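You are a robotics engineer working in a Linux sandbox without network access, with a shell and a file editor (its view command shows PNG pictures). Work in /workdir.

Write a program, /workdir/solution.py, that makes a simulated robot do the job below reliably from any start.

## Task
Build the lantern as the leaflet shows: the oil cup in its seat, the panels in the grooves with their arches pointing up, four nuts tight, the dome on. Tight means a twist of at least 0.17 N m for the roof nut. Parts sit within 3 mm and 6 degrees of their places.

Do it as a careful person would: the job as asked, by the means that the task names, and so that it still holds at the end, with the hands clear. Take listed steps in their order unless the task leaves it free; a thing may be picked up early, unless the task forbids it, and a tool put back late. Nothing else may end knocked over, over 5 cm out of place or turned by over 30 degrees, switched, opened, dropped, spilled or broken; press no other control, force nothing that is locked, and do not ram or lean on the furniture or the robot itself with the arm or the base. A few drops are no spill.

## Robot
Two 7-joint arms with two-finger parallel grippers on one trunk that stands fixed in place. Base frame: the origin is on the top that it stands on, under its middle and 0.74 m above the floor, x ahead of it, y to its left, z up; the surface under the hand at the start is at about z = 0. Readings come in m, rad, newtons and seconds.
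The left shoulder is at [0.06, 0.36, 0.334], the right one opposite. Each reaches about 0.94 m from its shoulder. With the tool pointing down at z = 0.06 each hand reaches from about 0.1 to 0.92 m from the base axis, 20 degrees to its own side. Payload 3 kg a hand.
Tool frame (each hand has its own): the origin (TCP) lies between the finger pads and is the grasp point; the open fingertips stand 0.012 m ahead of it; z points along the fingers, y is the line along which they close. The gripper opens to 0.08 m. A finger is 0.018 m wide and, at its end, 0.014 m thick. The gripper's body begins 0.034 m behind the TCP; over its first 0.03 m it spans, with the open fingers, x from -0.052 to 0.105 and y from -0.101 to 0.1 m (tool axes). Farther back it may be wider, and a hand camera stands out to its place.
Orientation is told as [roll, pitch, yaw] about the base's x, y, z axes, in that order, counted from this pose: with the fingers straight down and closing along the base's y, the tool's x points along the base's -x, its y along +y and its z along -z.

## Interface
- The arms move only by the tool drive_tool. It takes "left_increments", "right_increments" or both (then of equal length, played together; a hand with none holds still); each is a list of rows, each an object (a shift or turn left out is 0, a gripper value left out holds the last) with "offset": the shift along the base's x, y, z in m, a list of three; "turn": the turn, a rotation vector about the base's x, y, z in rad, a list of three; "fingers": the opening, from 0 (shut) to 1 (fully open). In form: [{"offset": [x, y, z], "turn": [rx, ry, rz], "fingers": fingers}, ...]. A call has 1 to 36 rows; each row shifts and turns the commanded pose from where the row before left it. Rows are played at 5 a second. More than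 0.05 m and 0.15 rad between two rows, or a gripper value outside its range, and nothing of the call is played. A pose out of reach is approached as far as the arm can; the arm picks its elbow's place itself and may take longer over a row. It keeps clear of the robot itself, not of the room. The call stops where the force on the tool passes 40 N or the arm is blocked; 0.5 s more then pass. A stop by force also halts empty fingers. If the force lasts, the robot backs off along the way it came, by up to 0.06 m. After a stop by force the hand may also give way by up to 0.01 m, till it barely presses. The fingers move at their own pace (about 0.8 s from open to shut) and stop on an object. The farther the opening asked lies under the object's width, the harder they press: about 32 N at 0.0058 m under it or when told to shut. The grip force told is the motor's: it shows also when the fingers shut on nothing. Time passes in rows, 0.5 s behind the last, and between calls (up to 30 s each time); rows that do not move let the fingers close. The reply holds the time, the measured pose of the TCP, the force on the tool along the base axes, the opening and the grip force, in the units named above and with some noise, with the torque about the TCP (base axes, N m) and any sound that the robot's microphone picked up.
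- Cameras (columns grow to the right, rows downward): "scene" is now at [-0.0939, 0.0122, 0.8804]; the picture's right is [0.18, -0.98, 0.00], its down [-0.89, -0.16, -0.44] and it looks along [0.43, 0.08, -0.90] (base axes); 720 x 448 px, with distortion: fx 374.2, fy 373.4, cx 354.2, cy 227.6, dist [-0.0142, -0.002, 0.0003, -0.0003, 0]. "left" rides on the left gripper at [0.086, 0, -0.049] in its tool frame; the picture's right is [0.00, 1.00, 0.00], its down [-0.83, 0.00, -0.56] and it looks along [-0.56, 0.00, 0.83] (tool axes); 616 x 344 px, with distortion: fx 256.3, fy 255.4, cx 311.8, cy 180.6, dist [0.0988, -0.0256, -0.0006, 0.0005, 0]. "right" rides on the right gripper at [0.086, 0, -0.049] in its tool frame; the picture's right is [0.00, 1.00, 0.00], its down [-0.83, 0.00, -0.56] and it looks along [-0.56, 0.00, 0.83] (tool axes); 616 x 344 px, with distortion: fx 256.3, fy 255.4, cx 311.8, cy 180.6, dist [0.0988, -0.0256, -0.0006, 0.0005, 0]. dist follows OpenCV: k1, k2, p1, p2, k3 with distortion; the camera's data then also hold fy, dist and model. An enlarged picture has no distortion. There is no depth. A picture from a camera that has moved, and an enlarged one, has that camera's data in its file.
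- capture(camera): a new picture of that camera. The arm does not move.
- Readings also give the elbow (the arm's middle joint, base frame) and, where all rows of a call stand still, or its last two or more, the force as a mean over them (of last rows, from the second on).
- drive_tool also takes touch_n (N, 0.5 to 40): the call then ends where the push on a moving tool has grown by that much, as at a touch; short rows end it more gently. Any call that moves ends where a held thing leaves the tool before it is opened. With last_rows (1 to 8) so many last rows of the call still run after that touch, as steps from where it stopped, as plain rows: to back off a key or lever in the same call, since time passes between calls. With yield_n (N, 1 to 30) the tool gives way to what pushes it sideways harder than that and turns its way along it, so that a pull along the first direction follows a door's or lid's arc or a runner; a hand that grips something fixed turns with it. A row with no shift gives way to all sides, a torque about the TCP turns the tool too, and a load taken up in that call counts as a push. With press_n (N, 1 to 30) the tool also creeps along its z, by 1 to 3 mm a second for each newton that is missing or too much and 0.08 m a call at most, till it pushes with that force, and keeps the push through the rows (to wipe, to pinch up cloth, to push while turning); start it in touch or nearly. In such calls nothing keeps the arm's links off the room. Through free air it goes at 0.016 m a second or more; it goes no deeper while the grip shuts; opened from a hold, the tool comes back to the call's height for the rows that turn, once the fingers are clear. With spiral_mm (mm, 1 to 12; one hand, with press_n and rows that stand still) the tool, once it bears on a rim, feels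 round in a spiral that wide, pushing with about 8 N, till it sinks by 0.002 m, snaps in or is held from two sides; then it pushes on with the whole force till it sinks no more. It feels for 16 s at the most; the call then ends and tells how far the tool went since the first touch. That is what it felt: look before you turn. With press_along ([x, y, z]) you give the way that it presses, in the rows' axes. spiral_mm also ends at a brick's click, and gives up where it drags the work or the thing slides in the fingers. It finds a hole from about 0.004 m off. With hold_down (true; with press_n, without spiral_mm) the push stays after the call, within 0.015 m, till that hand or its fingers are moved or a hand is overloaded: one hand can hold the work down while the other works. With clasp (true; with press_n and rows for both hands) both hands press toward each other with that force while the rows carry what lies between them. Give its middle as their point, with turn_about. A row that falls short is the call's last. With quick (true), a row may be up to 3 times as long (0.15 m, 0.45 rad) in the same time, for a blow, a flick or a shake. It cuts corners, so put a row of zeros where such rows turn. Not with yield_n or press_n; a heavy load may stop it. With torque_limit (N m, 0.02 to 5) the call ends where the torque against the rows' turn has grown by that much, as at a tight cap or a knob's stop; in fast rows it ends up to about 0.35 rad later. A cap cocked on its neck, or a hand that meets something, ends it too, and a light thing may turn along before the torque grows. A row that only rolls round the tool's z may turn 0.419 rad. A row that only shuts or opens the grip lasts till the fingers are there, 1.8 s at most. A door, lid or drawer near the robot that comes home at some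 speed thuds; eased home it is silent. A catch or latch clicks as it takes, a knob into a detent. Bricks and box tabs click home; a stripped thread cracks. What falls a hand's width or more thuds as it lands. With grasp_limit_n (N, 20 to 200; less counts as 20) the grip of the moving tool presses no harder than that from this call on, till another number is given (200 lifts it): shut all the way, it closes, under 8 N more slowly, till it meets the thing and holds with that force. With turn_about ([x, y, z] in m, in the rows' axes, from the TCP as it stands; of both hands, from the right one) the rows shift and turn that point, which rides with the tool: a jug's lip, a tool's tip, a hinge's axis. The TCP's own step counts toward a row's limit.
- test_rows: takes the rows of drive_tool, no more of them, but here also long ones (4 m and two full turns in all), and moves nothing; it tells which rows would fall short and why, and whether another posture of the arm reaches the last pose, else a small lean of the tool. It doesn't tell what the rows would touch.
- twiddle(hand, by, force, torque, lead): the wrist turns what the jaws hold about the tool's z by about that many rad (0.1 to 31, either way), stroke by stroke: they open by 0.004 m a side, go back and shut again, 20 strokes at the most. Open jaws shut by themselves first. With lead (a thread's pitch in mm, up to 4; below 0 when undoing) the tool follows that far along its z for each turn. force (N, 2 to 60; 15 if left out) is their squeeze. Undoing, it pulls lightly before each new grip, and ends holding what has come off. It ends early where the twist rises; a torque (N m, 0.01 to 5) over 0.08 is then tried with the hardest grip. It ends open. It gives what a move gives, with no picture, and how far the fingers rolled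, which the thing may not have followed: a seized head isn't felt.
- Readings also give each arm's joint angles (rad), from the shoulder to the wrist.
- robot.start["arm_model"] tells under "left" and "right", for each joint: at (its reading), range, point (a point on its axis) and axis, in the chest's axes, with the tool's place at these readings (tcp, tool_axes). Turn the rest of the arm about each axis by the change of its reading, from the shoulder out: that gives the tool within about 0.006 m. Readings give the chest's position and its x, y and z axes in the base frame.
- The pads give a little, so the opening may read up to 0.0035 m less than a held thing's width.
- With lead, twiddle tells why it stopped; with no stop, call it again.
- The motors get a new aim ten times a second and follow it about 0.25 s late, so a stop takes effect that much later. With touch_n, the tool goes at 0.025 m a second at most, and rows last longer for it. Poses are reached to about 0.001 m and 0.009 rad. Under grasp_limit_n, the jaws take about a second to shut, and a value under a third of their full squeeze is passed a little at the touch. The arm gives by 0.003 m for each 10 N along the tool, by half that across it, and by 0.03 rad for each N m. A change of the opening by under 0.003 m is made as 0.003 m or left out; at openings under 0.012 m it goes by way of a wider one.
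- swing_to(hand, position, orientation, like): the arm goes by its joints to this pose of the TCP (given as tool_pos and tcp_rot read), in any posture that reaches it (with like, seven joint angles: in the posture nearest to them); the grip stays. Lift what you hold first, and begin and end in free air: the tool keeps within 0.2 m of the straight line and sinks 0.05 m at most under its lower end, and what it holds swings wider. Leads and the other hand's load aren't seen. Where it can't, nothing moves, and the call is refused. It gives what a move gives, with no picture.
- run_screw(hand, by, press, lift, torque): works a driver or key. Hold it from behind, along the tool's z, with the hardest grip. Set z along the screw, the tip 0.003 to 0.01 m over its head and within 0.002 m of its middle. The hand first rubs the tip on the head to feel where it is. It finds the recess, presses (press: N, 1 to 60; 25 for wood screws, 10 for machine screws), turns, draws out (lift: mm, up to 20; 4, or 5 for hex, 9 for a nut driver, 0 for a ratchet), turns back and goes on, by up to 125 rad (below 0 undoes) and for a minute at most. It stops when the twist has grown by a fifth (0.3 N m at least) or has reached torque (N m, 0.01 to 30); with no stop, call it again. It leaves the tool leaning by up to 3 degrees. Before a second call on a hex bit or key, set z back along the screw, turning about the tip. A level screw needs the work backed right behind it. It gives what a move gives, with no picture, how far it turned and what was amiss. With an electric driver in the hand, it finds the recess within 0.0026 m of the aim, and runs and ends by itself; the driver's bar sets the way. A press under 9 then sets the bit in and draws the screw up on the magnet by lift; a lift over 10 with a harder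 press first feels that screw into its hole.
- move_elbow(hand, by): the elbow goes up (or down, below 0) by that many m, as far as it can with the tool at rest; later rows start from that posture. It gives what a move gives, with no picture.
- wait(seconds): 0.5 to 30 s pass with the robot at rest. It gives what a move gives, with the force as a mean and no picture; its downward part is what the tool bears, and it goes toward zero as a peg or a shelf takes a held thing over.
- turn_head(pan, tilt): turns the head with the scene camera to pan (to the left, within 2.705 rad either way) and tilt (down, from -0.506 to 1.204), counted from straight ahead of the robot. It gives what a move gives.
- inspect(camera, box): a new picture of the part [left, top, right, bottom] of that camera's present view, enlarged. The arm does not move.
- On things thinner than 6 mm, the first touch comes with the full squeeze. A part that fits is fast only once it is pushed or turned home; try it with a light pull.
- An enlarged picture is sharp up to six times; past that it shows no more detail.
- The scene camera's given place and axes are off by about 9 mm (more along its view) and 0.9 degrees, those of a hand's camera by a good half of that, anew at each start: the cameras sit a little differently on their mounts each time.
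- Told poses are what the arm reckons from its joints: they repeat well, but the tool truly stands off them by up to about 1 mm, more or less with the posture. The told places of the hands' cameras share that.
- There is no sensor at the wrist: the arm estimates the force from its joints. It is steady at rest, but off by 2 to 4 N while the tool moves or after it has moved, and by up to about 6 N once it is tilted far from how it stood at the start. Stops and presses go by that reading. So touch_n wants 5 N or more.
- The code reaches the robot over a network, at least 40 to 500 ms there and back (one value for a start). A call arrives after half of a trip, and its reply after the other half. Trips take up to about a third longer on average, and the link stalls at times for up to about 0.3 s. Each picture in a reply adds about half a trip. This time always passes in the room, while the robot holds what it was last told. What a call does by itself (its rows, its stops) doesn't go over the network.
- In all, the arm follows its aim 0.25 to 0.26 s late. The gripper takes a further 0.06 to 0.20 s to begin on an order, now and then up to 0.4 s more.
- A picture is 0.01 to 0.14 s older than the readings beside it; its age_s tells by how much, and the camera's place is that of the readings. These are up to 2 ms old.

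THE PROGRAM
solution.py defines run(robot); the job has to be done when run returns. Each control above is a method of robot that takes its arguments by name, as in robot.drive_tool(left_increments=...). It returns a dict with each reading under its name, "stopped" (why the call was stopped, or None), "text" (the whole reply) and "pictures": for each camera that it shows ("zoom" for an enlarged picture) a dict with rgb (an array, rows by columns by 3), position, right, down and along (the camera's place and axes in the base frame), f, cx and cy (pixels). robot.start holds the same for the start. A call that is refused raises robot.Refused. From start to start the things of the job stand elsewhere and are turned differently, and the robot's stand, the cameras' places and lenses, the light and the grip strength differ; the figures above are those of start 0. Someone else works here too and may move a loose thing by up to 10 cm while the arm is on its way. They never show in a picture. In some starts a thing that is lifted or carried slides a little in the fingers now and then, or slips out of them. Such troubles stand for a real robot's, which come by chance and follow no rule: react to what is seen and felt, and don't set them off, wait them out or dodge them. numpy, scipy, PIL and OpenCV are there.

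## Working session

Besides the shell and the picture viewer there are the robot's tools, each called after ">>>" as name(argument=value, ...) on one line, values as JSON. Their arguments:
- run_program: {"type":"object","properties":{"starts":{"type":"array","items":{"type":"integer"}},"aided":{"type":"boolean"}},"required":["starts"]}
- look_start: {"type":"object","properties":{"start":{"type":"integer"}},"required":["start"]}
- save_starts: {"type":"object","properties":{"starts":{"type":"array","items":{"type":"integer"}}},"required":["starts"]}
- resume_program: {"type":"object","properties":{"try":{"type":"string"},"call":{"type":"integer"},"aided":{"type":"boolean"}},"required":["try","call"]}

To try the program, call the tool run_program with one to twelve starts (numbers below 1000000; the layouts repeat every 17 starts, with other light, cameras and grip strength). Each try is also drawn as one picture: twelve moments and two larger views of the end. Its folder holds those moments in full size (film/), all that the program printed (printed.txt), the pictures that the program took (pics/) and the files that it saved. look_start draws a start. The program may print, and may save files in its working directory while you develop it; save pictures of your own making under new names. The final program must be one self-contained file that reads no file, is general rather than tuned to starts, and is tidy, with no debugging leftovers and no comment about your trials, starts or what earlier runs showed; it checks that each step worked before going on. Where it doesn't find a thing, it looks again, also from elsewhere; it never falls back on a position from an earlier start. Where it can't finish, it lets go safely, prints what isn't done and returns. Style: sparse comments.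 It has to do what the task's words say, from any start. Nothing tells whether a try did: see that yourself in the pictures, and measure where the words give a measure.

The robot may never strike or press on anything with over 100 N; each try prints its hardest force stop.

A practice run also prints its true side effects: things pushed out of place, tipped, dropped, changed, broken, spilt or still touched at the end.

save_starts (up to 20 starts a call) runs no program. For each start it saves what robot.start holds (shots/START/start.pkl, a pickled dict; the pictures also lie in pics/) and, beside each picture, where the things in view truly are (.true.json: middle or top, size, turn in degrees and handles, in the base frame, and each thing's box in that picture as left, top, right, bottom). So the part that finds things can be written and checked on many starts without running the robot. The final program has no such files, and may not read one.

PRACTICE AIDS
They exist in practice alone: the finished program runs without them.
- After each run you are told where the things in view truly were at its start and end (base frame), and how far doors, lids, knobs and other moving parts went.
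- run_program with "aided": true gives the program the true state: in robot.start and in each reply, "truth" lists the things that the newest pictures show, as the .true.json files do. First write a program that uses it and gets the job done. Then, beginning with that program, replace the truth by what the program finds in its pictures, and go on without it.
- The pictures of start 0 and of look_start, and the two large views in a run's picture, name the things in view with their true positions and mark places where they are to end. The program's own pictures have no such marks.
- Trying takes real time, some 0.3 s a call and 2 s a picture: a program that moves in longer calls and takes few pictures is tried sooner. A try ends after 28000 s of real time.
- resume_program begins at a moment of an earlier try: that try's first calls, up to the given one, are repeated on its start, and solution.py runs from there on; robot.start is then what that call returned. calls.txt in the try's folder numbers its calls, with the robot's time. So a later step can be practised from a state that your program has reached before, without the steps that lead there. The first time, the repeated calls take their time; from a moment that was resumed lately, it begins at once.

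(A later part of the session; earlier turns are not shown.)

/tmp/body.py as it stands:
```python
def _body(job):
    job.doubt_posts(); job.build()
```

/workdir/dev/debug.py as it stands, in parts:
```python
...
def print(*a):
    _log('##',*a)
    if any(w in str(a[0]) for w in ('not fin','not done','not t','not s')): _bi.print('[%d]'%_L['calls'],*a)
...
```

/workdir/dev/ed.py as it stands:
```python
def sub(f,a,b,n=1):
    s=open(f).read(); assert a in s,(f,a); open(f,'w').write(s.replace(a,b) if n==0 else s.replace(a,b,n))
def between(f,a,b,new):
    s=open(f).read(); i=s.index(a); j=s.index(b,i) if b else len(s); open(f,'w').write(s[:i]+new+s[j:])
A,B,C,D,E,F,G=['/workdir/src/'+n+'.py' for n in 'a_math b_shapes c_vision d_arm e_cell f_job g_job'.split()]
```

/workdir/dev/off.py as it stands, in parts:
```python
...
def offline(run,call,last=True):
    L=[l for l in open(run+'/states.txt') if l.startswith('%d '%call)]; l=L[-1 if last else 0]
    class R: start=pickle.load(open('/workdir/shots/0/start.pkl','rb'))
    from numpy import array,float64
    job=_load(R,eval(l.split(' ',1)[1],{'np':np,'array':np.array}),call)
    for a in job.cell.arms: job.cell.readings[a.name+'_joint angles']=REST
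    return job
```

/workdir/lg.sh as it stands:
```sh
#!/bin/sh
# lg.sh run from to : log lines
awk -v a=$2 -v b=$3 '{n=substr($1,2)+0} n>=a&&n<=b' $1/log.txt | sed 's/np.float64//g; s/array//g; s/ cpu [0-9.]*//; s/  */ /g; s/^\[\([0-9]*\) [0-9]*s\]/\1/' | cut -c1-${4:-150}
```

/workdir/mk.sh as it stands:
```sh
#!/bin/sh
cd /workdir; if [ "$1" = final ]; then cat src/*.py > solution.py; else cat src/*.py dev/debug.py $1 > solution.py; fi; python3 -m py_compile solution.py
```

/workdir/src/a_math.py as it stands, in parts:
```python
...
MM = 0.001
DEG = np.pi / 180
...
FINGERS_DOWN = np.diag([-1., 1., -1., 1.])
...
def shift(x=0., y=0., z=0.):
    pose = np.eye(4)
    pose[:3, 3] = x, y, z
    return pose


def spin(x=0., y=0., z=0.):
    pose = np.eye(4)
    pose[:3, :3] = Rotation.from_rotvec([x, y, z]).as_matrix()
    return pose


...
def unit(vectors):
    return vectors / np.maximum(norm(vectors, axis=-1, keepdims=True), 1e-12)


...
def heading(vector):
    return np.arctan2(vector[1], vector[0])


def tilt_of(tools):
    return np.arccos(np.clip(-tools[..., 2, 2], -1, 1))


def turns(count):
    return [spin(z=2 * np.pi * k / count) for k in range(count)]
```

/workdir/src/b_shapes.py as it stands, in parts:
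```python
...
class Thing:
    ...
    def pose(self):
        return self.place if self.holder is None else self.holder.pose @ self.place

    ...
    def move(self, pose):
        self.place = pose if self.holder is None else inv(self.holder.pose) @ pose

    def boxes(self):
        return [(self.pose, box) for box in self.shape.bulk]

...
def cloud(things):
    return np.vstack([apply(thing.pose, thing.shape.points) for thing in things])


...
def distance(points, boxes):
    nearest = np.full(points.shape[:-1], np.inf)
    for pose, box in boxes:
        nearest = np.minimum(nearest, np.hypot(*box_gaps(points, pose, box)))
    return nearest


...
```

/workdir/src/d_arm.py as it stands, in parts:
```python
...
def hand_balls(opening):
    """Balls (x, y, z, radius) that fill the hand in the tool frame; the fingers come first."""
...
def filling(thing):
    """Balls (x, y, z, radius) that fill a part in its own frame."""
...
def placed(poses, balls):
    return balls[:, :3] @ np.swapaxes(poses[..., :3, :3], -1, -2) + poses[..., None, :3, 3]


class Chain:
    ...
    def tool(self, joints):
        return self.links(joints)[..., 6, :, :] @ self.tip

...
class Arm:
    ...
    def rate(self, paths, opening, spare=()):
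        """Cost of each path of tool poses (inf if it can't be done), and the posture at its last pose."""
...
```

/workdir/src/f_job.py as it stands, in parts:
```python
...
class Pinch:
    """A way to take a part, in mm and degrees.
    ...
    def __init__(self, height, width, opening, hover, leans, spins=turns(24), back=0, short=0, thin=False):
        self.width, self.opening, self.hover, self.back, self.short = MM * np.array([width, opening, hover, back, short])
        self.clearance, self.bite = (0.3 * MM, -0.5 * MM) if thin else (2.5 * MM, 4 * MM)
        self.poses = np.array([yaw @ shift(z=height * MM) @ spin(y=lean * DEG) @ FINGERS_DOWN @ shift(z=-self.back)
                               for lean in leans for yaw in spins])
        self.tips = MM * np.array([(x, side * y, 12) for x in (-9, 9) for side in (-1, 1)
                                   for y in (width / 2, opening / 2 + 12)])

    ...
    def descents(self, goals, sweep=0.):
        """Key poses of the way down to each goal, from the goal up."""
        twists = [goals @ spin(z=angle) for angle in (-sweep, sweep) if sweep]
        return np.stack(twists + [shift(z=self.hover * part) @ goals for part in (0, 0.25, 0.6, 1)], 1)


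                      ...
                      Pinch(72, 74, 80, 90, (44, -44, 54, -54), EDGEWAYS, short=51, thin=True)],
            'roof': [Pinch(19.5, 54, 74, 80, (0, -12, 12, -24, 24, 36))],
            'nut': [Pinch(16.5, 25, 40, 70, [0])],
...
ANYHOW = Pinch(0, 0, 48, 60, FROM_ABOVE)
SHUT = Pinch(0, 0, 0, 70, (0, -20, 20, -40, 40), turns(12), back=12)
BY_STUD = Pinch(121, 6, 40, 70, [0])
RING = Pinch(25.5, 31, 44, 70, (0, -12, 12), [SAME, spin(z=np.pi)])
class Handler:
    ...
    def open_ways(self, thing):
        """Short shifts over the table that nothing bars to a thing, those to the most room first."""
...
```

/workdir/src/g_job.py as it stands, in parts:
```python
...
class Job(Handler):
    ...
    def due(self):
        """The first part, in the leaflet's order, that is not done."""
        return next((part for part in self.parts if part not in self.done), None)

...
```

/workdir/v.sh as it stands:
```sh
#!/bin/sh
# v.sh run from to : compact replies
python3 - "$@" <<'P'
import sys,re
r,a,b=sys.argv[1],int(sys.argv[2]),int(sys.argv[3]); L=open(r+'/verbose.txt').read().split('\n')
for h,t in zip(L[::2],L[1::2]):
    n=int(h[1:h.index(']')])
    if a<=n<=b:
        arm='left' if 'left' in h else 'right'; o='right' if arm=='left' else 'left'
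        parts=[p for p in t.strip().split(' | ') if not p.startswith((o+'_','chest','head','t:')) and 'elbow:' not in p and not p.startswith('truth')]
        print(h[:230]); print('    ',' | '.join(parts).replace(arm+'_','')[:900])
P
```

```bash
cd /workdir; ./lg.sh runs/044_start76 100 246 | grep -vE "merit|fit " | cut -c1-130 | head -90; cat dev/off.py; cat runs/044_start76/states.txt | tr '\n' ' ' | cut -c1-900
```

```text
101 ## FAULT nut [584. -68. 306.]
102 HEARD drive_tool thud
103 ## trouble: the held thing left the tool (injected)
103 recover 
107 seek nut
126 candidates (([ 0.67, -0.23, 0.01]), [121, 124, 126])
126 prepare nut
126 make_room nut
126 stand_up nut 
126 choose ('nut', 5.3)
126 lay_down nut 
126 choose ('nut', 5.3)
126 fetch nut 
126 choose ('nut', 5.3)
126 stand_up nut 
126 choose ('nut', inf)
126 lay_down nut 
126 choose ('nut', inf)
126 fetch nut 
126 choose ('nut', inf)
126 prepare nut
126 make_room nut
126 stand_up nut 
126 choose ('nut', 5.3)
126 lay_down nut 
126 choose ('nut', 5.3)
126 fetch nut 
126 choose ('nut', 2.83, 'right', ([-0.33, 0.05, 0.01, 2.83, -0.03, 0.48, -0.03]), 'pinch 0 tilt 12')
126 approach nut 
132 take nut 
138 set_down right nut 
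144 release right nut 
147 recover 
150 seek nut
169 candidates (([0.58, 0.1 , 0.01]), [165, 167, 169])
169 prepare nut
169 make_room nut
169 stand_up nut 
169 choose ('nut', 5.3)
169 lay_down nut 
169 choose ('nut', 2.95, 'left', ([ 0.47, 0.71, 0.44, 1.78, -0.42, 0.75, -3.28]), 'pinch 1 tilt 0')
169 approach nut 
174 take nut 
180 set_down left nut 
185 release left nut 
189 prepare dome
189 choose ('dome', 0.04, 'left', ([ 0.98, 0.55, 0.26, 1.85, -0.19, 0.77, 1.08]), 'pinch 0 tilt 0')
189 prepare nut
189 make_room nut
189 stand_up nut 
189 choose ('nut', 5.3)
189 lay_down nut 
189 choose ('nut', 5.3)
189 fetch nut 
189 choose ('nut', 5.3)
189 stand_up nut 
189 choose ('nut', inf)
189 lay_down nut 
189 choose ('nut', inf)
189 fetch nut 
189 choose ('nut', inf)
189 prepare nut
189 make_room nut
189 stand_up nut 
189 choose ('nut', 4.52, 'right', ([ 1.22, 0.75, -0.51, 1.96, -0.13, 0.07, 0.84]), 'pinch 1 tilt 31')
189 approach nut 
196 take nut 
202 set_down right nut 
207 release right nut 
211 prepare nut
211 make_room nut
211 stand_up nut 
211 choose ('nut', 4.25, 'right', ([ 0.92, 0.5 , -0.2 , 2.13, -0.56, 1.2 , -0.47]), 'pinch 1 tilt 49')
211 approach nut 
216 take nut 
222 set_down right nut 
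227 release right nut 
231 prepare nut
231 make_room nut
231 stand_up nut 
231 choose ('nut', 5.3)
231 lay_down nut 
231 choose ('nut', 5.3)
231 fetch nut 
231 choose ('nut', 5.3)
231 stand_up nut 
231 choose ('nut', inf)
231 lay_down nut 
231 choose ('nut', inf)
231 fetch nut 
import os; os.environ['OMP_NUM_THREADS']=os.environ['OPENBLAS_NUM_THREADS']='1'
exec(open('/workdir/dev/lib.py').read())
os.chdir('/tmp'); exec(open('/workdir/dev/debug.py').read()); import builtins; print=builtins.print; os.chdir('/workdir')
def offline(run,call,last=True):
    L=[l for l in open(run+'/states.txt') if l.startswith('%d '%call)]; l=L[-1 if last else 0]
    class R: start=pickle.load(open('/workdir/shots/0/start.pkl','rb'))
    from numpy import array,float64
    job=_load(R,eval(l.split(' ',1)[1],{'np':np,'array':np.array}),call)
    for a in job.cell.arms: job.cell.readings[a.name+'_joint angles']=REST
    return job
24 {'things': [(None, [[0.47371938665917734, -0.8806758442828172, 0.0, 0.3525632257713393], [0.8806758442828172, 0.47371938665917723, 0.0, 0.008989214679549653], [0.0, 0.0, 0.9999999999999999, 4.6837533851373785e-17], [0.0, 0.0, 0.0, 1.0]]), (None, [[-0.5119816442569529, 0.8589963887839965, 0.0, 0.1719645375055081], [-0.8589963887839964, -0.5119816442569529, 0.0, 0.1994450655894002], [0.0, 0.0, 0.9999999999999998, 1.734723475976807e-18], [0.0, 0.0, 0.0, 1.0]]), (None, [[-0.0667233017452529, 0.9977715174348345, 0.0, 0.400890223842432], [-0.9977715174348344, -0.0667233017452529, 0.0, 0.2206892505632004], [0.0, 0.0, 1.0, -4.85722573273506e-17], [0.0, 0.0, 0.0, 1.0]]), (None, [[1.0, 0.0, 0.0, 0.17912004881855542], [0.0, 1.0, 0.0, -0.41708951884145634], [0.0, 0.0, 1.0, -4.683753385137379e-17], [0.0, 0.0, 0.0, 1.0]]), (3, [[1.0, 0.0, 0.0, -0.078], [0.0, 1.0, 0.0, 0.0], [0.0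, 0.0, 1.0, 0.006], 
```

View /workdir/runs/044_start76/film.png

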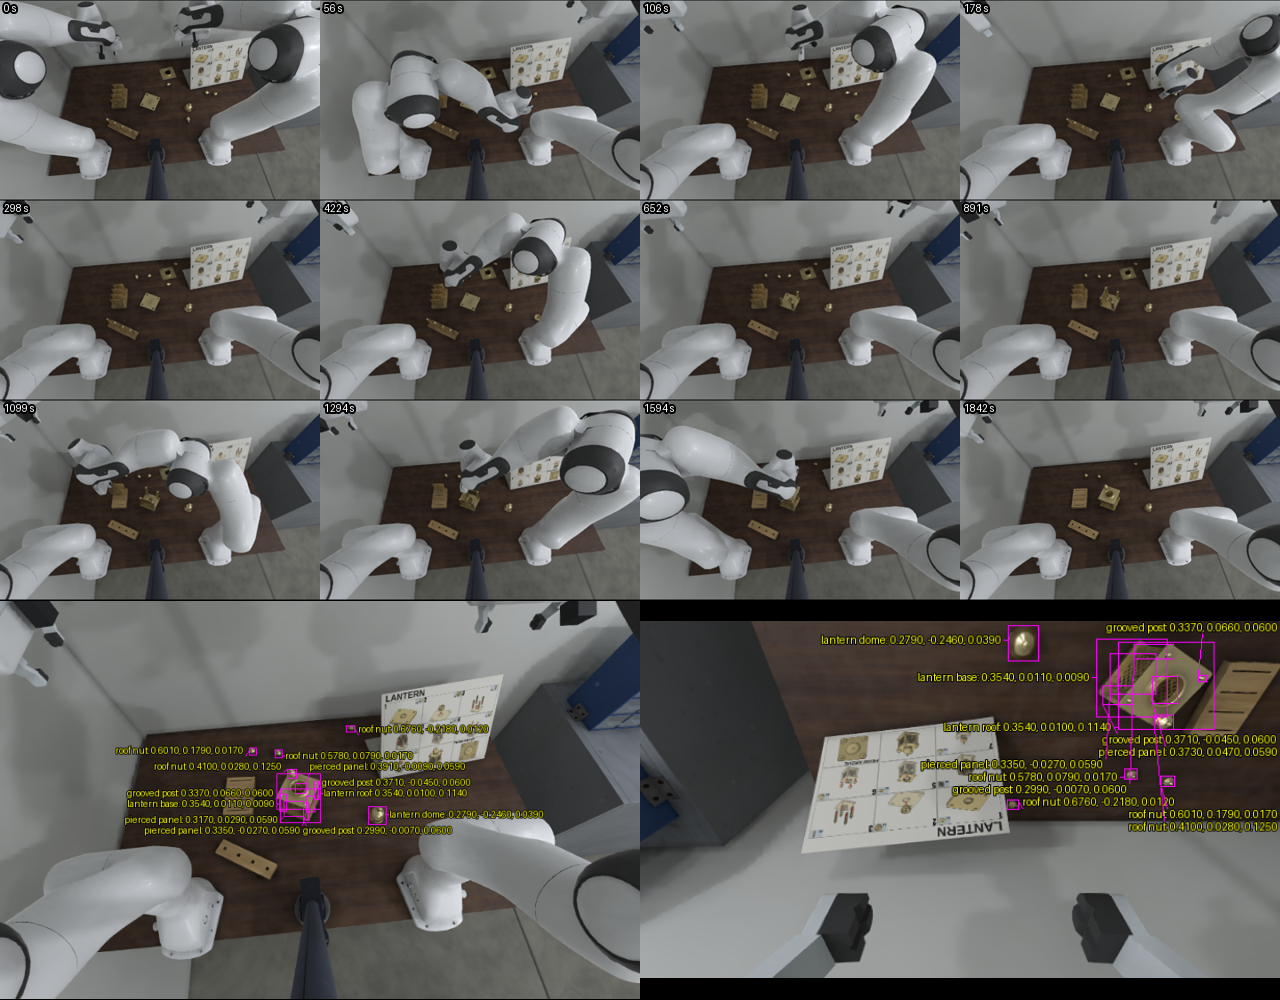

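```bash
cd /workdir; cut -d' ' -f1 runs/044_start76/states.txt | tr '\n' ' '; ./mk.sh; cat > /tmp/t1.py <<'E'
exec(open('/workdir/dev/off.py').read())
job=offline('runs/044_start76',952); c=job.cell
print(c.far,c.left,c.right,c.leaflet[0].pose[:3,3],heading(c.leaflet[0].pose[:3,0]))
nut=job.due(); print(nut.pose.round(3))
print(job.open_ways(nut))
for pinch in (ANYHOW,SHUT):
    origin=shift(*cloud([nut]).mean(0)); tools=origin@pinch.poses
    paths=pinch.descents(tools); hand=hand_balls(pinch.opening); spots=placed(paths,hand); boxes=c.boxes([nut])
    room=(np.minimum(distance(spots,boxes),spots[...,2])-hand[:,3]).min((1,2)); print(np.sort(room)[::-1][:12].round(3))
    for a in c.arms: print(a.name,np.sort(a.rate(paths,pinch.opening,[nut])[0])[:5])
E
python3 /tmp/t1.py
```

```text
24 24 24 41 65 85 103 126 126 147 169 189 189 189 211 231 231 249 280 305 330 356 369 390 419 445 465 529 555 567 592 619 636 654 669 684 727 732 757 782 788 808 834 840 852 876 901 952 952 955 955 957 957 959 959 961 961 963 963 965 965 967 967 969 969 971 971 973 973 975 0.74 0.6199999999999612 -0.775000000000009 [ 0.43 -0.28  0.  ] 0.11066087335348128
[[-0.02 -0.93  0.38  0.67]
 [-0.05  0.38  0.93 -0.24]
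 [-1.    0.   -0.05  0.01]
 [ 0.    0.    0.    1.  ]]
[array([-0.04,  0.04,  0.  ]), array([-0.02,  0.06,  0.  ]), array([-0.06,  0.02,  0.  ]), array([0.  , 0.06, 0.  ]), array([0.02, 0.06, 0.  ]), array([-0.06,  0.  ,  0.  ]), array([-0.02, -0.06,  0.  ]), array([ 0.02, -0.06,  0.  ]), array([-0.  , -0.06,  0.  ])]
[-0.   -0.   -0.   -0.01 -0.01 -0.01 -0.01 -0.01 -0.01 -0.01 -0.01 -0.01]
left [inf inf inf inf inf]
right [inf inf inf inf inf]
[ 0.01 -0.   -0.01 -0.01 -0.01 -0.01 -0.01 -0.02 -0.02 -0.02 -0.02 -0.02]
left [inf inf inf inf inf]
right [inf inf inf inf inf]
```

```bash
cd /workdir; cat > /tmp/t1.py <<'E'
exec(open('/workdir/dev/off.py').read())
import time
job=offline('runs/044_start76',952); c=job.cell
nut=job.due()
def tryrake(thing,SHUT):
    self=job
    balls = filling(thing)
    spots, low = placed(thing.pose, balls), cloud([thing])[:, 2].min()
    top = max(spots, key=lambda spot: spot[2] - 2 * norm((spot - spots.mean(0))[:2])) + [0, 0, balls[0, 3]]
    for way, behind in product(self.open_ways(thing), (True, False)[int(top[2] - low < 0.012):]):
        back = behind * (0.025 - ((cloud([thing]) - top) @ unit(way)).min())
        tools = shift(*top - back * unit(way) - [0, 0, behind * (top[2] - low - 0.008)]) @ SHUT.poses
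        way = way + back * unit(way) / 2
        paths = np.stack([shift(*way * part + [0, 0, up * (top[2] - low + 0.04)]) @ tools
                          for part, up in ((1, 1), (1, 0), (0.5, 0), (0, 0), (0, 1))], 1)
        for arm in self.cell.arms:
            costs, postures = arm.rate(paths, 0, [thing])
            costs += 2 * tilt_of(tools)
            if np.isfinite(costs.min()): return way.round(2),behind,arm.name,costs.min().round(1)
S2=Pinch(0, 0, 0, 70, (0, -20, 20, -40, 40), [yaw@spin(x=r) for yaw in turns(24) for r in (0,.35,-.35)], back=12)
S3=Pinch(0, 0, 0, 70, (0, -20, 20, -40, 40,55), turns(24), back=12)
rg=np.random.default_rng(1); p0=nut.pose
for x in (.6,.65,.68,.71):
    for y in (-.245,-.22,-.18,-.1,.1):
        nut.move(shift(x-p0[0,3],y-p0[1,3])@p0); t=time.time()
        print(x,y,[tryrake(nut,S) is not None for S in (SHUT,S3,S2)],round(time.time()-t,1),end=' | ')
    print()
E
python3 /tmp/t1.py
```

```text
0.6 -0.245 [True, True, True] 1.3 | 0.6 -0.22 [True, True, True] 1.0 | 0.6 -0.18 [True, True, True] 1.3 | 0.6 -0.1 [True, True, True] 1.5 | 0.6 0.1 [True, True, True] 0.8 | 
0.65 -0.245 [False, True, True] 1.5 | 0.65 -0.22 [True, True, True] 0.8 | 0.65 -0.18 [True, True, True] 0.9 | 0.65 -0.1 [True, True, True] 0.8 | 0.65 0.1 [True, True, True] 1.2 | 
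0.68 -0.245 [False, False, True] 1.6 | 0.68 -0.22 [True, True, True] 0.5 | 0.68 -0.18 [True, True, True] 0.6 | 0.68 -0.1 [True, True, True] 0.8 | 0.68 0.1 [True, True, True] 1.0 | 
0.71 -0.245 [False, False, True] 1.8 | 0.71 -0.22 [False, False, True] 2.1 | 0.71 -0.18 [True, True, True] 0.8 | 0.71 -0.1 [True, True, True] 0.9 | 0.71 0.1 [True, True, True] 0.7 | 
```

```bash
cd /workdir; cp -r src src_old8; cat > /tmp/e.py <<'E'
exec(open('/workdir/dev/ed.py').read())
sub(F,"SHUT = Pinch(0, 0, 0, 70, (0, -20, 20, -40, 40), turns(12), back=12)",
 "SHUT = Pinch(0, 0, 0, 70, (0, -20, 20, -40, 40),\n             [yaw @ spin(x=roll * DEG) for yaw in turns(24) for roll in (0, -20, 20)], back=12)")
sub(F,"""        self.poses = np.array([yaw @ shift(z=height * MM) @ spin(y=lean * DEG) @ FINGERS_DOWN @ shift(z=-self.back)
                               for lean in leans for yaw in spins])""",
"""        self.poses = np.array([yaw @ shift(z=up * MM) @ spin(y=lean * DEG) @ FINGERS_DOWN @ shift(z=-self.back)
                               for up, lean in np.broadcast(height, leans) for yaw in spins])""")
sub(F,"Pinch(19.5, 54, 74, 80, (0, -12, 12, -24, 24, 36))","Pinch((20.5, 22, 22, 23, 23, 23), 54, 74, 80, (0, -12, 12, -24, 24, 36))")
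E
python3 /tmp/e.py; cat resume.sh; ./resume.sh runs/044_start76 952
```

```text
#!/bin/sh
# resume.sh runs/X call [body.py] : solution that goes on from a saved state
cd /workdir
python3 - "$@" > /tmp/res.py <<'P'
import sys
L=[l for l in open(sys.argv[1]+'/states.txt') if l.split()[0]==sys.argv[2]]
print('\n_STATE='+L[0].split(' ',1)[1])
print('def _body(job):\n    job.build()')
if len(sys.argv)>3: print(open(sys.argv[3]).read())
print('''def _run(robot):
    job=_load(robot,_STATE,%s)
    try: _body(job)
    except Trouble as t: print('not finished:',t)'''%sys.argv[2])
P
./mk.sh /tmp/res.py
```

>>> resume_program(try="044_start76", call=952, aided=true)

```text
start 76: the program ran to its end; ended at 3104 s after 671 calls; force stops 0; side effects: jl panel1 is still touched; jl roof does not stay where it was left; picture: runs/045_start76/film.png
truly, at the start (base frame, m): lantern base middle [0.354, 0.011, 0.009], turned -28.0 degrees; lantern roof middle [0.596, -0.147, 0.009], turned 100.0 degrees; grooved post middle [0.212, 0.265, 0.064], turned -120.0 degrees; pierced panel middle [0.344, 0.226, 0.052], turned -94.0 degrees; grooved post middle [0.186, 0.221, 0.064], turned -120.0 degrees; pierced panel middle [0.384, 0.223, 0.052], turned -94.0 degrees; grooved post middle [0.16, 0.176, 0.064], turned -120.0 degrees; pierced panel middle [0.424, 0.221, 0.052], turned -94.0 degrees; grooved post middle [0.134, 0.131, 0.064], turned -120.0 degrees; pierced panel middle [0.463, 0.218, 0.052], turned -94.0 degrees; lantern dome middle [0.279, -0.246, 0.039], turned 98.0 degrees; roof nut middle [0.383, -0.407, 0.012], turned -91.0 degrees; roof nut middle [0.367, -0.463, 0.012], turned -60.0 degrees; roof nut middle [0.193, -0.229, 0.012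], turned -176.0 degrees; roof nut middle [0.485, -0.141, 0.012], turned -72.0 degrees; panel rack middle [0.402, 0.222, 0.011], turned -94.0 degrees
truly, at the end (base frame, m): lantern base middle [0.359, 0.007, 0.009], turned -33.0 degrees; oil cup middle [0.359, 0.006, 0.026], turned 17.0 degrees; lantern roof middle [0.373, -0.069, 0.072], turned 177.0 degrees; grooved post middle [0.339, 0.067, 0.063], turned -122.0 degrees; pierced panel middle [0.318, 0.032, 0.059], turned -122.0 degrees; grooved post middle [0.374, -0.061, 0.062], turned 57.0 degrees; pierced panel middle [0.397, 0.067, 0.02], turned -36.0 degrees; grooved post middle [0.297, -0.003, 0.061], turned -33.0 degrees; pierced panel middle [0.368, 0.004, 0.046], turned -79.0 degrees; grooved post middle [0.42, 0.017, 0.06], turned 147.0 degrees; pierced panel middle [0.33, -0.04, 0.05], turned 6.0 degrees; lantern dome middle [0.279, -0.246, 0.039], turned 98.0 degrees; roof nut middle [0.601, 0.179, 0.017], turned -96.0 degrees; roof nut middle [0.558, 0.088, 0.012], turned 138.0 degrees; roof nut middle [0.581, 0.077, 0.017], turned -121.0 degrees; panel rack middle [0.402, 0.222, 0.011], turned -94.0 degrees
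[1623] not finished: too many troubles in one step
```

```bash
cd /workdir; ./sum.sh runs/045_start76 | cut -c1-2500
```

```text
== runs/045_start76
952:lay_down nut | 952:fetch nut | 952:lay_down nut | 952:fetch nut | 952:clear_round nut | 952:rake nut | 964:seek nut | 984:lay_down nut | 1011:STOP drive_tool stopped in row 6 (left hand): the arm was blocked (forearm on something ou | 1011:!stopped in row 6 (left hand): the arm was blocked (forearm on something outside) | 1021:STOP drive_tool stopped in row 6 (left hand): the arm was blocked (forearm on something ou | 1021:!stopped in row 6 (left hand): the arm was blocked (forearm on something outside) | 1024:lay_down nut | 1035:!stopped in row 1 (left hand): the held thing left the tool | 1040:seek nut | 1058:lay_down nut | 1087:!the hand met something on its way down to the nut | 1134:nut -1.6 | 1140:STOP twiddle the jaws are shut, and hold nothing | T1twiddle the jaws are shut, and hold nothing | 1144:return_to nut | 1157:STOP twiddle the jaws are shut, and hold nothing | T1twiddle the jaws are shut, and hold nothing | 1161:return_to nut | 1166:!the nut is not in its place in the base | 1169:seek nut | 1187:lay_down nut | 1187:fetch nut | 1191:!the nut stands off the place that was planned for | 1194:lay_down nut | 1194:fetch nut | 1200:!the hand met something on its way down to the nut | 1203:lay_down nut | 1203:fetch nut | 1207:!the nut stands off the place that was planned for | 1210:lay_down nut | 1210:fetch nut | 1210:lay_down nut | 1210:fetch nut | 1210:clear_round nut | 1210:rake nut | 1221:seek nut | 1239:lay_down nut | 1239:fetch nut | 1246:!the hand met something on its way down to the nut | 1249:lay_down nut | 1249:fetch nut | 1256:!the hand met something on its way down to the nut | 1259:lay_down nut |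 1259:fetch nut | 1266:!the hand met something on its way down to the nut | 1269:lay_down nut | 1269:fetch nut | 1278:!the hand met something on its way down to the nut | 1281:lay_down nut | 1281:fetch nut | 1281:lay_down nut | 1281:fetch nut | 1289:!the hand met something on its way down to the nut | 1292:lay_down nut | 1292:fetch nut | 1301:!the hand met something on its way down to the nut | 1304:lay_down nut | 1304:fetch nut | 1304:lay_down nut | 1304:fetch nut | 1312:!the hand met something on its way down to the nut | 1315:lay_down nut | 1315:fetch nut | 1315:lay_down nut | 1315:fetch nut | 1325:!the hand met something on its way down to the nut | 1328:lay_down nut | 1328:fetch nut | 1336:!the hand met something on its way down to the nut | 1339:lay_down nut | 1339:fetch nut | 1339:lay_down nut | 1339:fetch nut | 1345:!the nut stands
```

View /workdir/runs/045_start76/film.png

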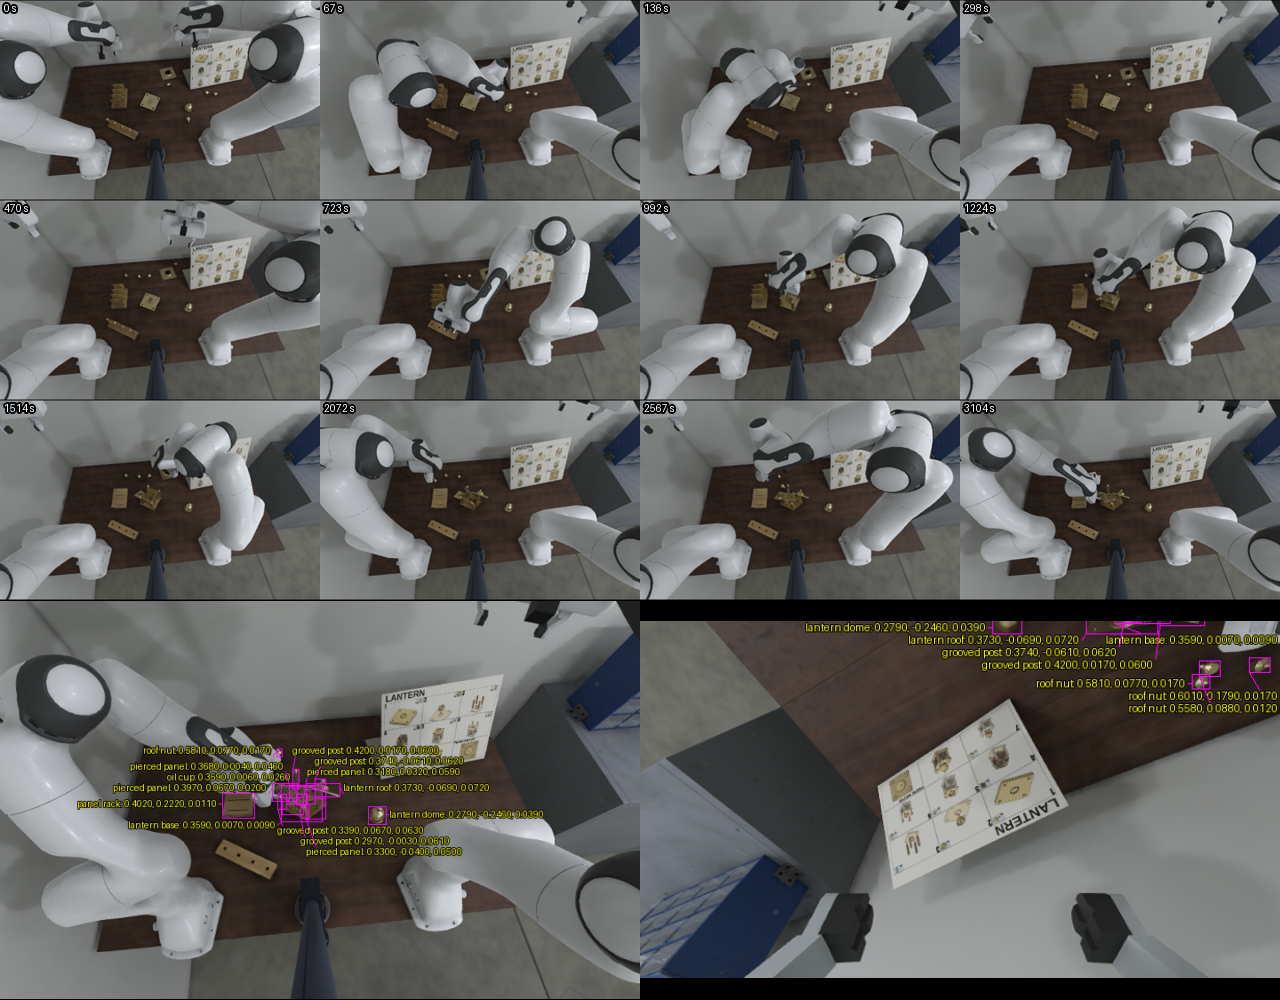

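```bash
cd /workdir; ./lg.sh runs/045_start76 952 1035 170 | grep -vE "merit" | head -70; ./v.sh runs/045_start76 1010 1011 | cut -c1-600; ./v.sh runs/045_start76 955 960 | cut -c1-420
```

```text
952 choose ('nut', inf)
952 make_room nut
952 stand_up nut 
952 choose ('nut', 5.3)
952 lay_down nut 
952 choose ('nut', 5.3)
952 fetch nut 
952 choose ('nut', 5.3)
952 stand_up nut 
952 choose ('nut', inf)
952 lay_down nut 
952 choose ('nut', inf)
952 fetch nut 
952 choose ('nut', inf)
952 clear_round nut
952 rake nut
960 recover nut
964 seek nut
984 candidates (([ 0.64, -0.15, 0.01]), [978, 981, 984])
984 choose ('nut', inf)
984 make_room nut
984 stand_up nut 
984 choose ('nut', 5.3)
984 lay_down nut 
984 choose ('nut', 4.15, 'right', ([ 0.64, 0.56, -0.29, 2.03, 0.76, 0.49, 1.74]), 'pinch 1 tilt 15')
984 approach nut 
986 fit v986 nut 0.69 mv [1.4 1. 1.3] [ 0. -0. -0.1] err [1.6 0.3 1.5] 0.0 tilt 93.0/93
988 fit v988 nut 0.50 mv [-1.1 -0.9 -0.5] [ 0. -0. -1.4] err [ 0.9 -0.8 -0.3] 0.0 tilt 93.0/93
988 take nut 
994 set_down right nut 
997 fit v997 nut* 0.44 mv [ 0.1 0. -0.5] [-0. 0. 0.] err [ 0.8 0.2 -0.3] 0.0 tilt 93.1/93
997 fit v997 nut* 0.44 mv [ 0.1 -0. 2.5] [-0. 0. 0.] err [ 0.8 0.2 -0.3] 0.0 tilt 93.1/93
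997 fit v997 nut* 0.25 mv [ 0.1 -0.3 -3.8] [-0. 0. 0.] err [ 0.8 -0.1 -14.5] 0.0 tilt 93.1/93
997 fit v997 nut* 0.24 mv [ 0.2 -0.4 4.1] [-0. 0. 0.] err [ 0.9 -0.2 -14.6] 0.0 tilt 93.1/93
997 fit v997 nut* 0.43 mv [-0.6 -0.3 0. ] [-0. 0. 0.] err [ 0.1 -0.2 0.3] 0.0 tilt 93.1/93
998 release right nut 
1002 fit v1002 nut 0.73 mv [-1.3 -0.9 1.1] [ 0. -0. 0.2] err [-1.5 -1.1 1.4] 0.0 tilt 93.0/93
1002 choose ('nut', inf)
1002 make_room nut
1002 stand_up nut 
1002 choose ('nut', 4.18, 'left', ([ 0.67, 0.74, 0.26, 1.74, -1.32, 1.06, -0.82]), 'pinch 1 tilt 49')
1002 approach nut 
1007 fit v1007 nut 0.53 mv [1.2 1. 1.4] [ 0. -0. 0.4] err [-0.2 -0.2 1.7] 0.0 tilt 93.0/93
1009 fit v1009 nut 0.55 mv [-0.4 0.2 -2.9] [-0. -0. -0.5] err [-0.6 0.1 -2.6] 0.0 tilt 93.0/93
1009 take nut 
1011 STOP drive_tool stopped in row 6 (left hand): the arm was blocked (forearm on something outside); the commanded pose is now the measured one
1011 ## trouble: stopped in row 6 (left hand): the arm was blocked (forearm on something outside); the commanded pose is now the measured one
1011 recover nut
1014 choose ('nut', inf)
1014 make_room nut
1014 stand_up nut 
1014 choose ('nut', 4.53, 'left', ([ 1.3 , 0.76, -0.55, 1.83, -0.31, 0.56, 1.68]), 'pinch 1 tilt 31')
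1014 approach nut 
1017 fit v1017 nut 0.81 mv [-1.3 -1.3 0.2] [0. 0. 0.1] err [-1.9 -1.2 0.5] 0.0 tilt 93.0/93
1019 fit v1019 nut 0.69 mv [ 0.2 -0.2 -0. ] [-0. 0. 0.1] err [-1.7 -1.4 0.2] 0.0 tilt 93.0/93
1019 take nut 
1021 STOP drive_tool stopped in row 6 (left hand): the arm was blocked (forearm on something outside); the commanded pose is now the measured one
1021 ## trouble: stopped in row 6 (left hand): the arm was blocked (forearm on something outside); the commanded pose is now the measured one
1021 recover nut
1024 choose ('nut', inf)
1024 make_room nut
1024 stand_up nut 
1024 choose ('nut', 5.3)
1024 lay_down nut 
1024 choose ('nut', 2.82, 'left', ([ 0.84, 0.68, -0.13, 1.74, 0.12, 0.73, -1.97]), 'pinch 1 tilt 0')
1024 approach nut 
1027 fit v1027 nut 0.67 mv [2.4 1.1 1.9] [ 0. -0. -0.1] err [ 0.7 -0.3 2.1] 0.0 tilt 93.0/93
1029 fit v1029 nut 0.59 mv [0.1 0.1 1. ] [0. 0. 0.3] err [ 0.8 -0.3 1.2] 0.0 tilt 93.0/93
1029 take nut 
1035 STOP drive_tool stopped in row 1 (left hand): the held thing left the tool; the commanded pose is now the measured one
[1010] drive_tool {'left_increments': '1 rows sum [-0.06  0.17 -8.81] [ 0.04 -0.06 -0.79] []'} 
     tool_pos: [0.5583, -0.0828, 0.0401] | tcp_rot: [0.004, 0.854, -2.616] | contact_force: [0.4, -0.2, 0.3] | wrist_torque: [-0.07, 0.02, 0.24] | opening: 0.0374 | grasp_force: 0.0 | joint angles: [0.698, 0.841, 0.223, 1.695, -1.356, 1.028, -0.766] | left joints allow a turn about the tool's z of: [2.793, -2.793] | the left forearm leant on something, up to 11 N
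[1011] drive_tool {'left_increments': '6 rows sum [  0.04   1.77 -22.93] [0.16 0.02 0.07] []', 'touch_n': 7} 
     tool_pos: [0.5614, -0.0852, 0.0299] | tcp_rot: [0.024, 0.854, -2.601] | contact_force: [-1.7, 0.1, -0.8] | wrist_torque: [0.17, -0.27, -0.08] | opening: 0.0374 | grasp_force: 0.0 | joint angles: [0.705, 0.869, 0.215, 1.672, -1.368, 1.016, -0.747] | left joints allow a turn about the tool's z of: [2.793, -2.793] | the left forearm leant on something, up to 57 N | hardest press of base, trunk or arm so far: 56 N | stops so far: 1 | stopped in row 6 (left hand): the arm was blocked (forearm on something outside); the commanded pose is now the measured one
[955] swing_to {'hand': 'right', 'position': [0.545, -0.26, 0.465], 'orientation': [0.206, 0.058, 0.055], 'like': [0.491, -0.199, -0.334, 1.941, 0.148, 1.426, 0.091]} 
     tool_pos: [0.5453, -0.2594, 0.4651] | tcp_rot: [0.204, 0.058, 0.058] | contact_force: [0.9, 1.3, 1.3] | wrist_torque: [-0.1, -0.08, -0.01] | opening: 0.0799 | grasp_force: 0.0 | joint angles: [0.459, -0.197, -0.304, 1.941, 0.152, 1.426, 0.086]
[956] swing_to {'hand': 'right', 'position': [0.641, -0.128, 0.262], 'orientation': [0.035, -0.029, -0.001], 'like': [0.989, 0.351, -0.67, 1.884, 0.293, 0.957, 0.187]} 
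     tool_pos: [0.6418, -0.1276, 0.262] | tcp_rot: [0.037, -0.028, -0.002] | contact_force: [0.6, 1.1, 1.2] | wrist_torque: [-0.16, -0.03, 0.25] | opening: 0.0799 | grasp_force: 0.1 | joint angles: [0.953, 0.342, -0.63, 1.885, 0.274, 0.955, 0.199]
[957] swing_to {'hand': 'right', 'position': [0.686, -0.257, 0.083], 'orientation': [-0.37, -0.327, -0.138], 'like': [1.167, 0.975, -0.948, 1.964, 0.536, 0.503, 0.236]} 
     tool_pos: [0.6859, -0.2566, 0.0828] | tcp_rot: [-0.365, -0.326, -0.138] | contact_force: [0.3, -0.1, 0.7] | wrist_torque: [-0.02, 0.06, 0.06] | opening: 0.0799 | grasp_force: 0.1 | joint angles: [1.164, 0.967, -0.942, 1.967, 0.531, 0.499, 0.236]
[958] drive_tool {'right_increments': '2 rows sum [  0.35  -0.33 -44.96] [-0.25 -0.03 -0.08] [0.0]'} 
     tool_pos: [0.6861, -0.257, 0.0381] | tcp_rot: [-0.377, -0.326, -0.134] | contact_force: [-0.1, 0.0, -0.3] | wrist_torque: [0.14, -0.25, 0.25] | opening: 0.0 | grasp_force: 29.8 | joint angles: [1.11, 1.045, -0.869, 1.927, 0.553, 0.449, 0.257] | right joints allow a turn about the tool's z of: [2.094, -4.887]
[959] drive_tool {'right_increments': '12 rows sum [  0.15   0.07 -23.26] [ 0.39 -0.12 -0.09] []', 'touch_n': 6} 
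     tool_pos: [0.6872, -0.2573, 0.0192] | tcp_rot: [-0.366, -0.324, -0.138] | contact_force: [1.2, 0.7, 1.0] | wrist_torque: [0.05, 0.02, 0.29] | opening: 0.0 | grasp_force: 29.6 | joint angles: [1.077, 1.072, -0.833, 1.906, 0.565, 0.422, 0.258] | right joints allow a turn about the tool's z of: [2.094, -4.887] | stopped in row 12 (right hand): the force on the tool changed by as much as was asked; the commanded pos
[960] drive_tool {'right_increments': '20 rows sum [-30.83  74.42   0.  ] [0. 0. 0.] []', 'touch_n': 15} 
     tool_pos: [0.657, -0.1833, 0.0197] | tcp_rot: [-0.369, -0.326, -0.138] | contact_force: [2.6, -0.7, 1.6] | wrist_torque: [0.17, 0.05, 0.11] | opening: 0.0 | grasp_force: 29.3 | joint angles: [1.232, 1.072, -0.855, 1.92, 0.541, 0.489, 0.4] | right joints allow a turn about the tool's z of: [1.92, -5.061]
```

```bash
cd /workdir; ./v.sh runs/045_start76 1021 1021 | cut -c1-600; cat > /tmp/t1.py <<'E'
exec(open('/workdir/dev/off.py').read())
job=offline('runs/044_start76',952); c=job.cell; a=c.arms[0]
print(c.columns, c.left, c.far)
for j in ([0.698, 0.841, 0.223, 1.695, -1.356, 1.028, -0.766],[0.705, 0.869, 0.215, 1.672, -1.368, 1.016, -0.747]):
    j=np.array(j); b=a.chain.balls(j); 
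    print(a.chain.tool(j)[:3,3])
    for p,r,l in zip(b,a.chain.radii,a.chain.link):
        ds=[(distance(p[None],[box])[0]-r) for box in c.boxes()]
        k=int(np.argmin(ds)); print(l,p.round(3).tolist(),r,round(ds[k],3),c.boxes()[k][0][:3,3].round(2).tolist())
E
python3 /tmp/t1.py; grep -c "leant on" runs/0*/verbose.txt | grep -v ":0"
```

```text
[1021] drive_tool {'left_increments': '6 rows sum [ -0.02  -0.52 -20.89] [-0.35 -0.08  0.02] []', 'touch_n': 7} 
     tool_pos: [0.5613, -0.0879, 0.0271] | tcp_rot: [-0.022, -0.543, 0.539] | contact_force: [-1.5, 0.1, 0.6] | wrist_torque: [-0.15, -0.06, 0.07] | opening: 0.0378 | grasp_force: 0.1 | joint angles: [1.269, 0.899, -0.513, 1.766, -0.307, 0.489, 1.747] | left joints allow a turn about the tool's z of: [5.76, -1.047] | the left forearm leant on something, up to 44 N | hardest press of base, trunk or arm so far: 56 N | stops so far: 2 | stopped in row 6 (left hand): the arm was blocked (forearm on something outside); the commanded pose is now the measured one
[(array([[1.  , 0.  , 0.  , 0.06],
       [0.  , 1.  , 0.  , 0.36],
       [0.  , 0.  , 1.  , 0.  ],
       [0.  , 0.  , 0.  , 1.  ]]), (0.096, 0.096, 0.096, 0, 0.22)), (array([[1.  , 0.  , 0.  , 0.06],
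       [0.  , 1.  , 0.  , 0.36],
       [0.  , 0.  , 1.  , 0.  ],
       [0.  , 0.  , 0.  , 1.  ]]), (0.101, 0.101, 0.101, 0, 0.152)), (array([[ 1.  ,  0.  ,  0.  ,  0.06],
       [ 0.  ,  1.  ,  0.  , -0.36],
       [ 0.  ,  0.  ,  1.  ,  0.  ],
       [ 0.  ,  0.  ,  0.  ,  1.  ]]), (0.096, 0.096, 0.096, 0, 0.22)), (array([[ 1.  ,  0.  ,  0.  ,  0.06],
       [ 0.  ,  1.  ,  0.  , -0.36],
       [ 0.  ,  0.  ,  1.  ,  0.  ],
       [ 0.  ,  0.  ,  0.  ,  1.  ]]), (0.101, 0.101, 0.101, 0, 0.152))] 0.6199999999999612 0.74
[ 0.56 -0.08  0.04]
0 [0.015, 0.306, 0.334] 0.062 0.195 [-0.01, 0.0, 0.0]
0 [0.06, 0.36, 0.334] 0.062 0.198 [0.0, 1.62, 0.0]
0 [0.105, 0.414, 0.334] 0.062 0.144 [0.0, 1.62, 0.0]
2 [0.117, 0.312, 0.4] 0.062 0.221 [-0.01, 0.0, 0.0]
2 [0.163, 0.274, 0.454] 0.062 0.207 [-0.01, 0.0, 0.0]
2 [0.203, 0.24, 0.5] 0.062 0.202 [-0.01, 0.0, 0.0]
3 [0.229, 0.124, 0.494] 0.06 0.151 [-0.01, 0.0, 0.0]
3 [0.27, 0.16, 0.485] 0.06 0.204 [-0.01, 0.0, 0.0]
3 [0.311, 0.196, 0.475] 0.06 0.257 [-0.01, 0.0, 0.0]
4 [0.344, 0.071, 0.464] 0.062 0.239 [-0.01, 0.0, 0.0]
4 [0.364, 0.034, 0.408] 0.06 0.209 [0.41, 0.03, 0.11]
4 [0.432, -0.031, 0.375] 0.045 0.194 [0.41, 0.03, 0.11]
4 [0.463, -0.074, 0.327] 0.045 0.156 [0.55, -0.49, 0.0]
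4 [0.485, -0.116, 0.262] 0.055 0.094 [0.55, -0.49, 0.0]
5 [0.429, -0.086, 0.223] 0.056 0.07 [0.37, -0.04, 0.0]
5 [0.405, -0.17, 0.194] 0.052 0.064 [0.55, -0.49, 0.0]
5 [0.434, -0.153, 0.164] 0.052 0.067 [0.55, -0.49, 0.0]
5 [0.467, -0.135, 0.131] 0.052 0.065 [0.35, 0.01, 0.1]
[ 0.56 -0.09  0.03]
0 [0.015, 0.307, 0.334] 0.062 0.195 [-0.01, 0.0, 0.0]
0 [0.06, 0.36, 0.334] 0.062 0.198 [0.0, 1.62, 0.0]
0 [0.105, 0.413, 0.334] 0.062 0.145 [0.0, 1.62, 0.0]
2 [0.118, 0.311, 0.398] 0.062 0.22 [-0.01, 0.0, 0.0]
2 [0.165, 0.271, 0.45] 0.062 0.205 [-0.01, 0.0, 0.0]
2 [0.205, 0.236, 0.495] 0.062 0.201 [-0.01, 0.0, 0.0]
3 [0.231, 0.12, 0.485] 0.06 0.151 [-0.01, 0.0, 0.0]
3 [0.272, 0.156, 0.476] 0.06 0.204 [-0.01, 0.0, 0.0]
3 [0.313, 0.192, 0.467] 0.06 0.257 [-0.01, 0.0, 0.0]
4 [0.346, 0.068, 0.455] 0.062 0.241 [-0.01, 0.0, 0.0]
4 [0.366, 0.031, 0.399] 0.06 0.199 [0.41, 0.03, 0.11]
4 [0.433, -0.035, 0.365] 0.045 0.185 [0.41, 0.03, 0.11]
4 [0.464, -0.077, 0.317] 0.045 0.15 [0.55, -0.49, 0.0]
4 [0.487, -0.118, 0.252] 0.055 0.091 [0.55, -0.49, 0.0]
5 [0.431, -0.088, 0.213] 0.056 0.063 [0.37, -0.04, 0.0]
5 [0.406, -0.172, 0.184] 0.052 0.063 [0.55, -0.49, 0.0]
5 [0.435, -0.155, 0.154] 0.052 0.064 [0.55, -0.49, 0.0]
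5 [0.468, -0.137, 0.121] 0.052 0.066 [0.35, 0.01, 0.1]
runs/045_start76/verbose.txt:4
```

```bash
cd /workdir; cat mk.sh; grep -n "print(" src/*.py | cut -c1-140; grep -n "self.found\|self.parts =" src/c_vision.py; grep -n "found\|\.parts" dev/debug.py | cut -c1-220; awk 'length>120 {print FILENAME": "FNR": "length}' src/*.py; python3 -m pyflakes --version; python3 -m pycodestyle --version
```

```text
#!/bin/sh
cd /workdir; if [ "$1" = final ]; then cat src/*.py > solution.py; else cat src/*.py dev/debug.py $1 > solution.py; fi; python3 -m py_compile solution.py
src/g_job.py:96:                print('site', way, cost, plan.cost, len(blockers))
src/g_job.py:202:                print(part.kind, 'left', (gap(aim(0), arm.pose)[0] / MM).round(1), arm.reading('contact_force'))
src/g_job.py:204:                print(part.kind, 'felt', (gap(aim(0), arm.pose)[0] / MM).round(1), arm.reading('contact_force'))
src/g_job.py:205:            print(part.kind, 'left', (gap(aim(0), arm.pose)[0] / MM).round(1), arm.reading('contact_force'))
src/g_job.py:244:            print('twiddle', stopped)
src/g_job.py:316:        print('panels', [np.round(s, 2) for s in supports.values()])
src/g_job.py:479:                print('trouble:', trouble)
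src/g_job.py:515:                print(f'the {arm.name} hand stays where it is:', trouble)
src/g_job.py:525:        print('not finished:', trouble)
src/g_job.py:530:            print(f'not done: a {part.kind} is not', 'tight' if loose else 'in its place')
244:        self.found = found
368:        self.parts = np.concatenate(weights).mean(), covered / union
57:    s=' '.join('%s %.2f'%(f[1].kind,f[3]) for f in sorted(self.found,key=lambda f:-f[0])[:4])
73:_wrap(Search,'merit',lambda s,a,r:'%.2f (%.2f %.2f) '%(r,*s.parts)+_pose(s.thing,s.thing.pose))
78:def _everything(job): return job.cell.arms+[job.base]+job.racks+job.parts
src/c_vision.py: 235: 122
src/c_vision.py: 322: 123
src/c_vision.py: 354: 122
src/d_arm.py: 115: 122
src/e_cell.py: 94: 121
src/e_cell.py: 138: 125
src/f_job.py: 23: 121
src/f_job.py: 116: 121
src/f_job.py: 168: 121
src/f_job.py: 312: 121
src/g_job.py: 25: 124
src/g_job.py: 243: 121
src/g_job.py: 393: 122
src/g_job.py: 423: 125
python3.13: No module named pyflakes
python3.13: No module named pycodestyle
```

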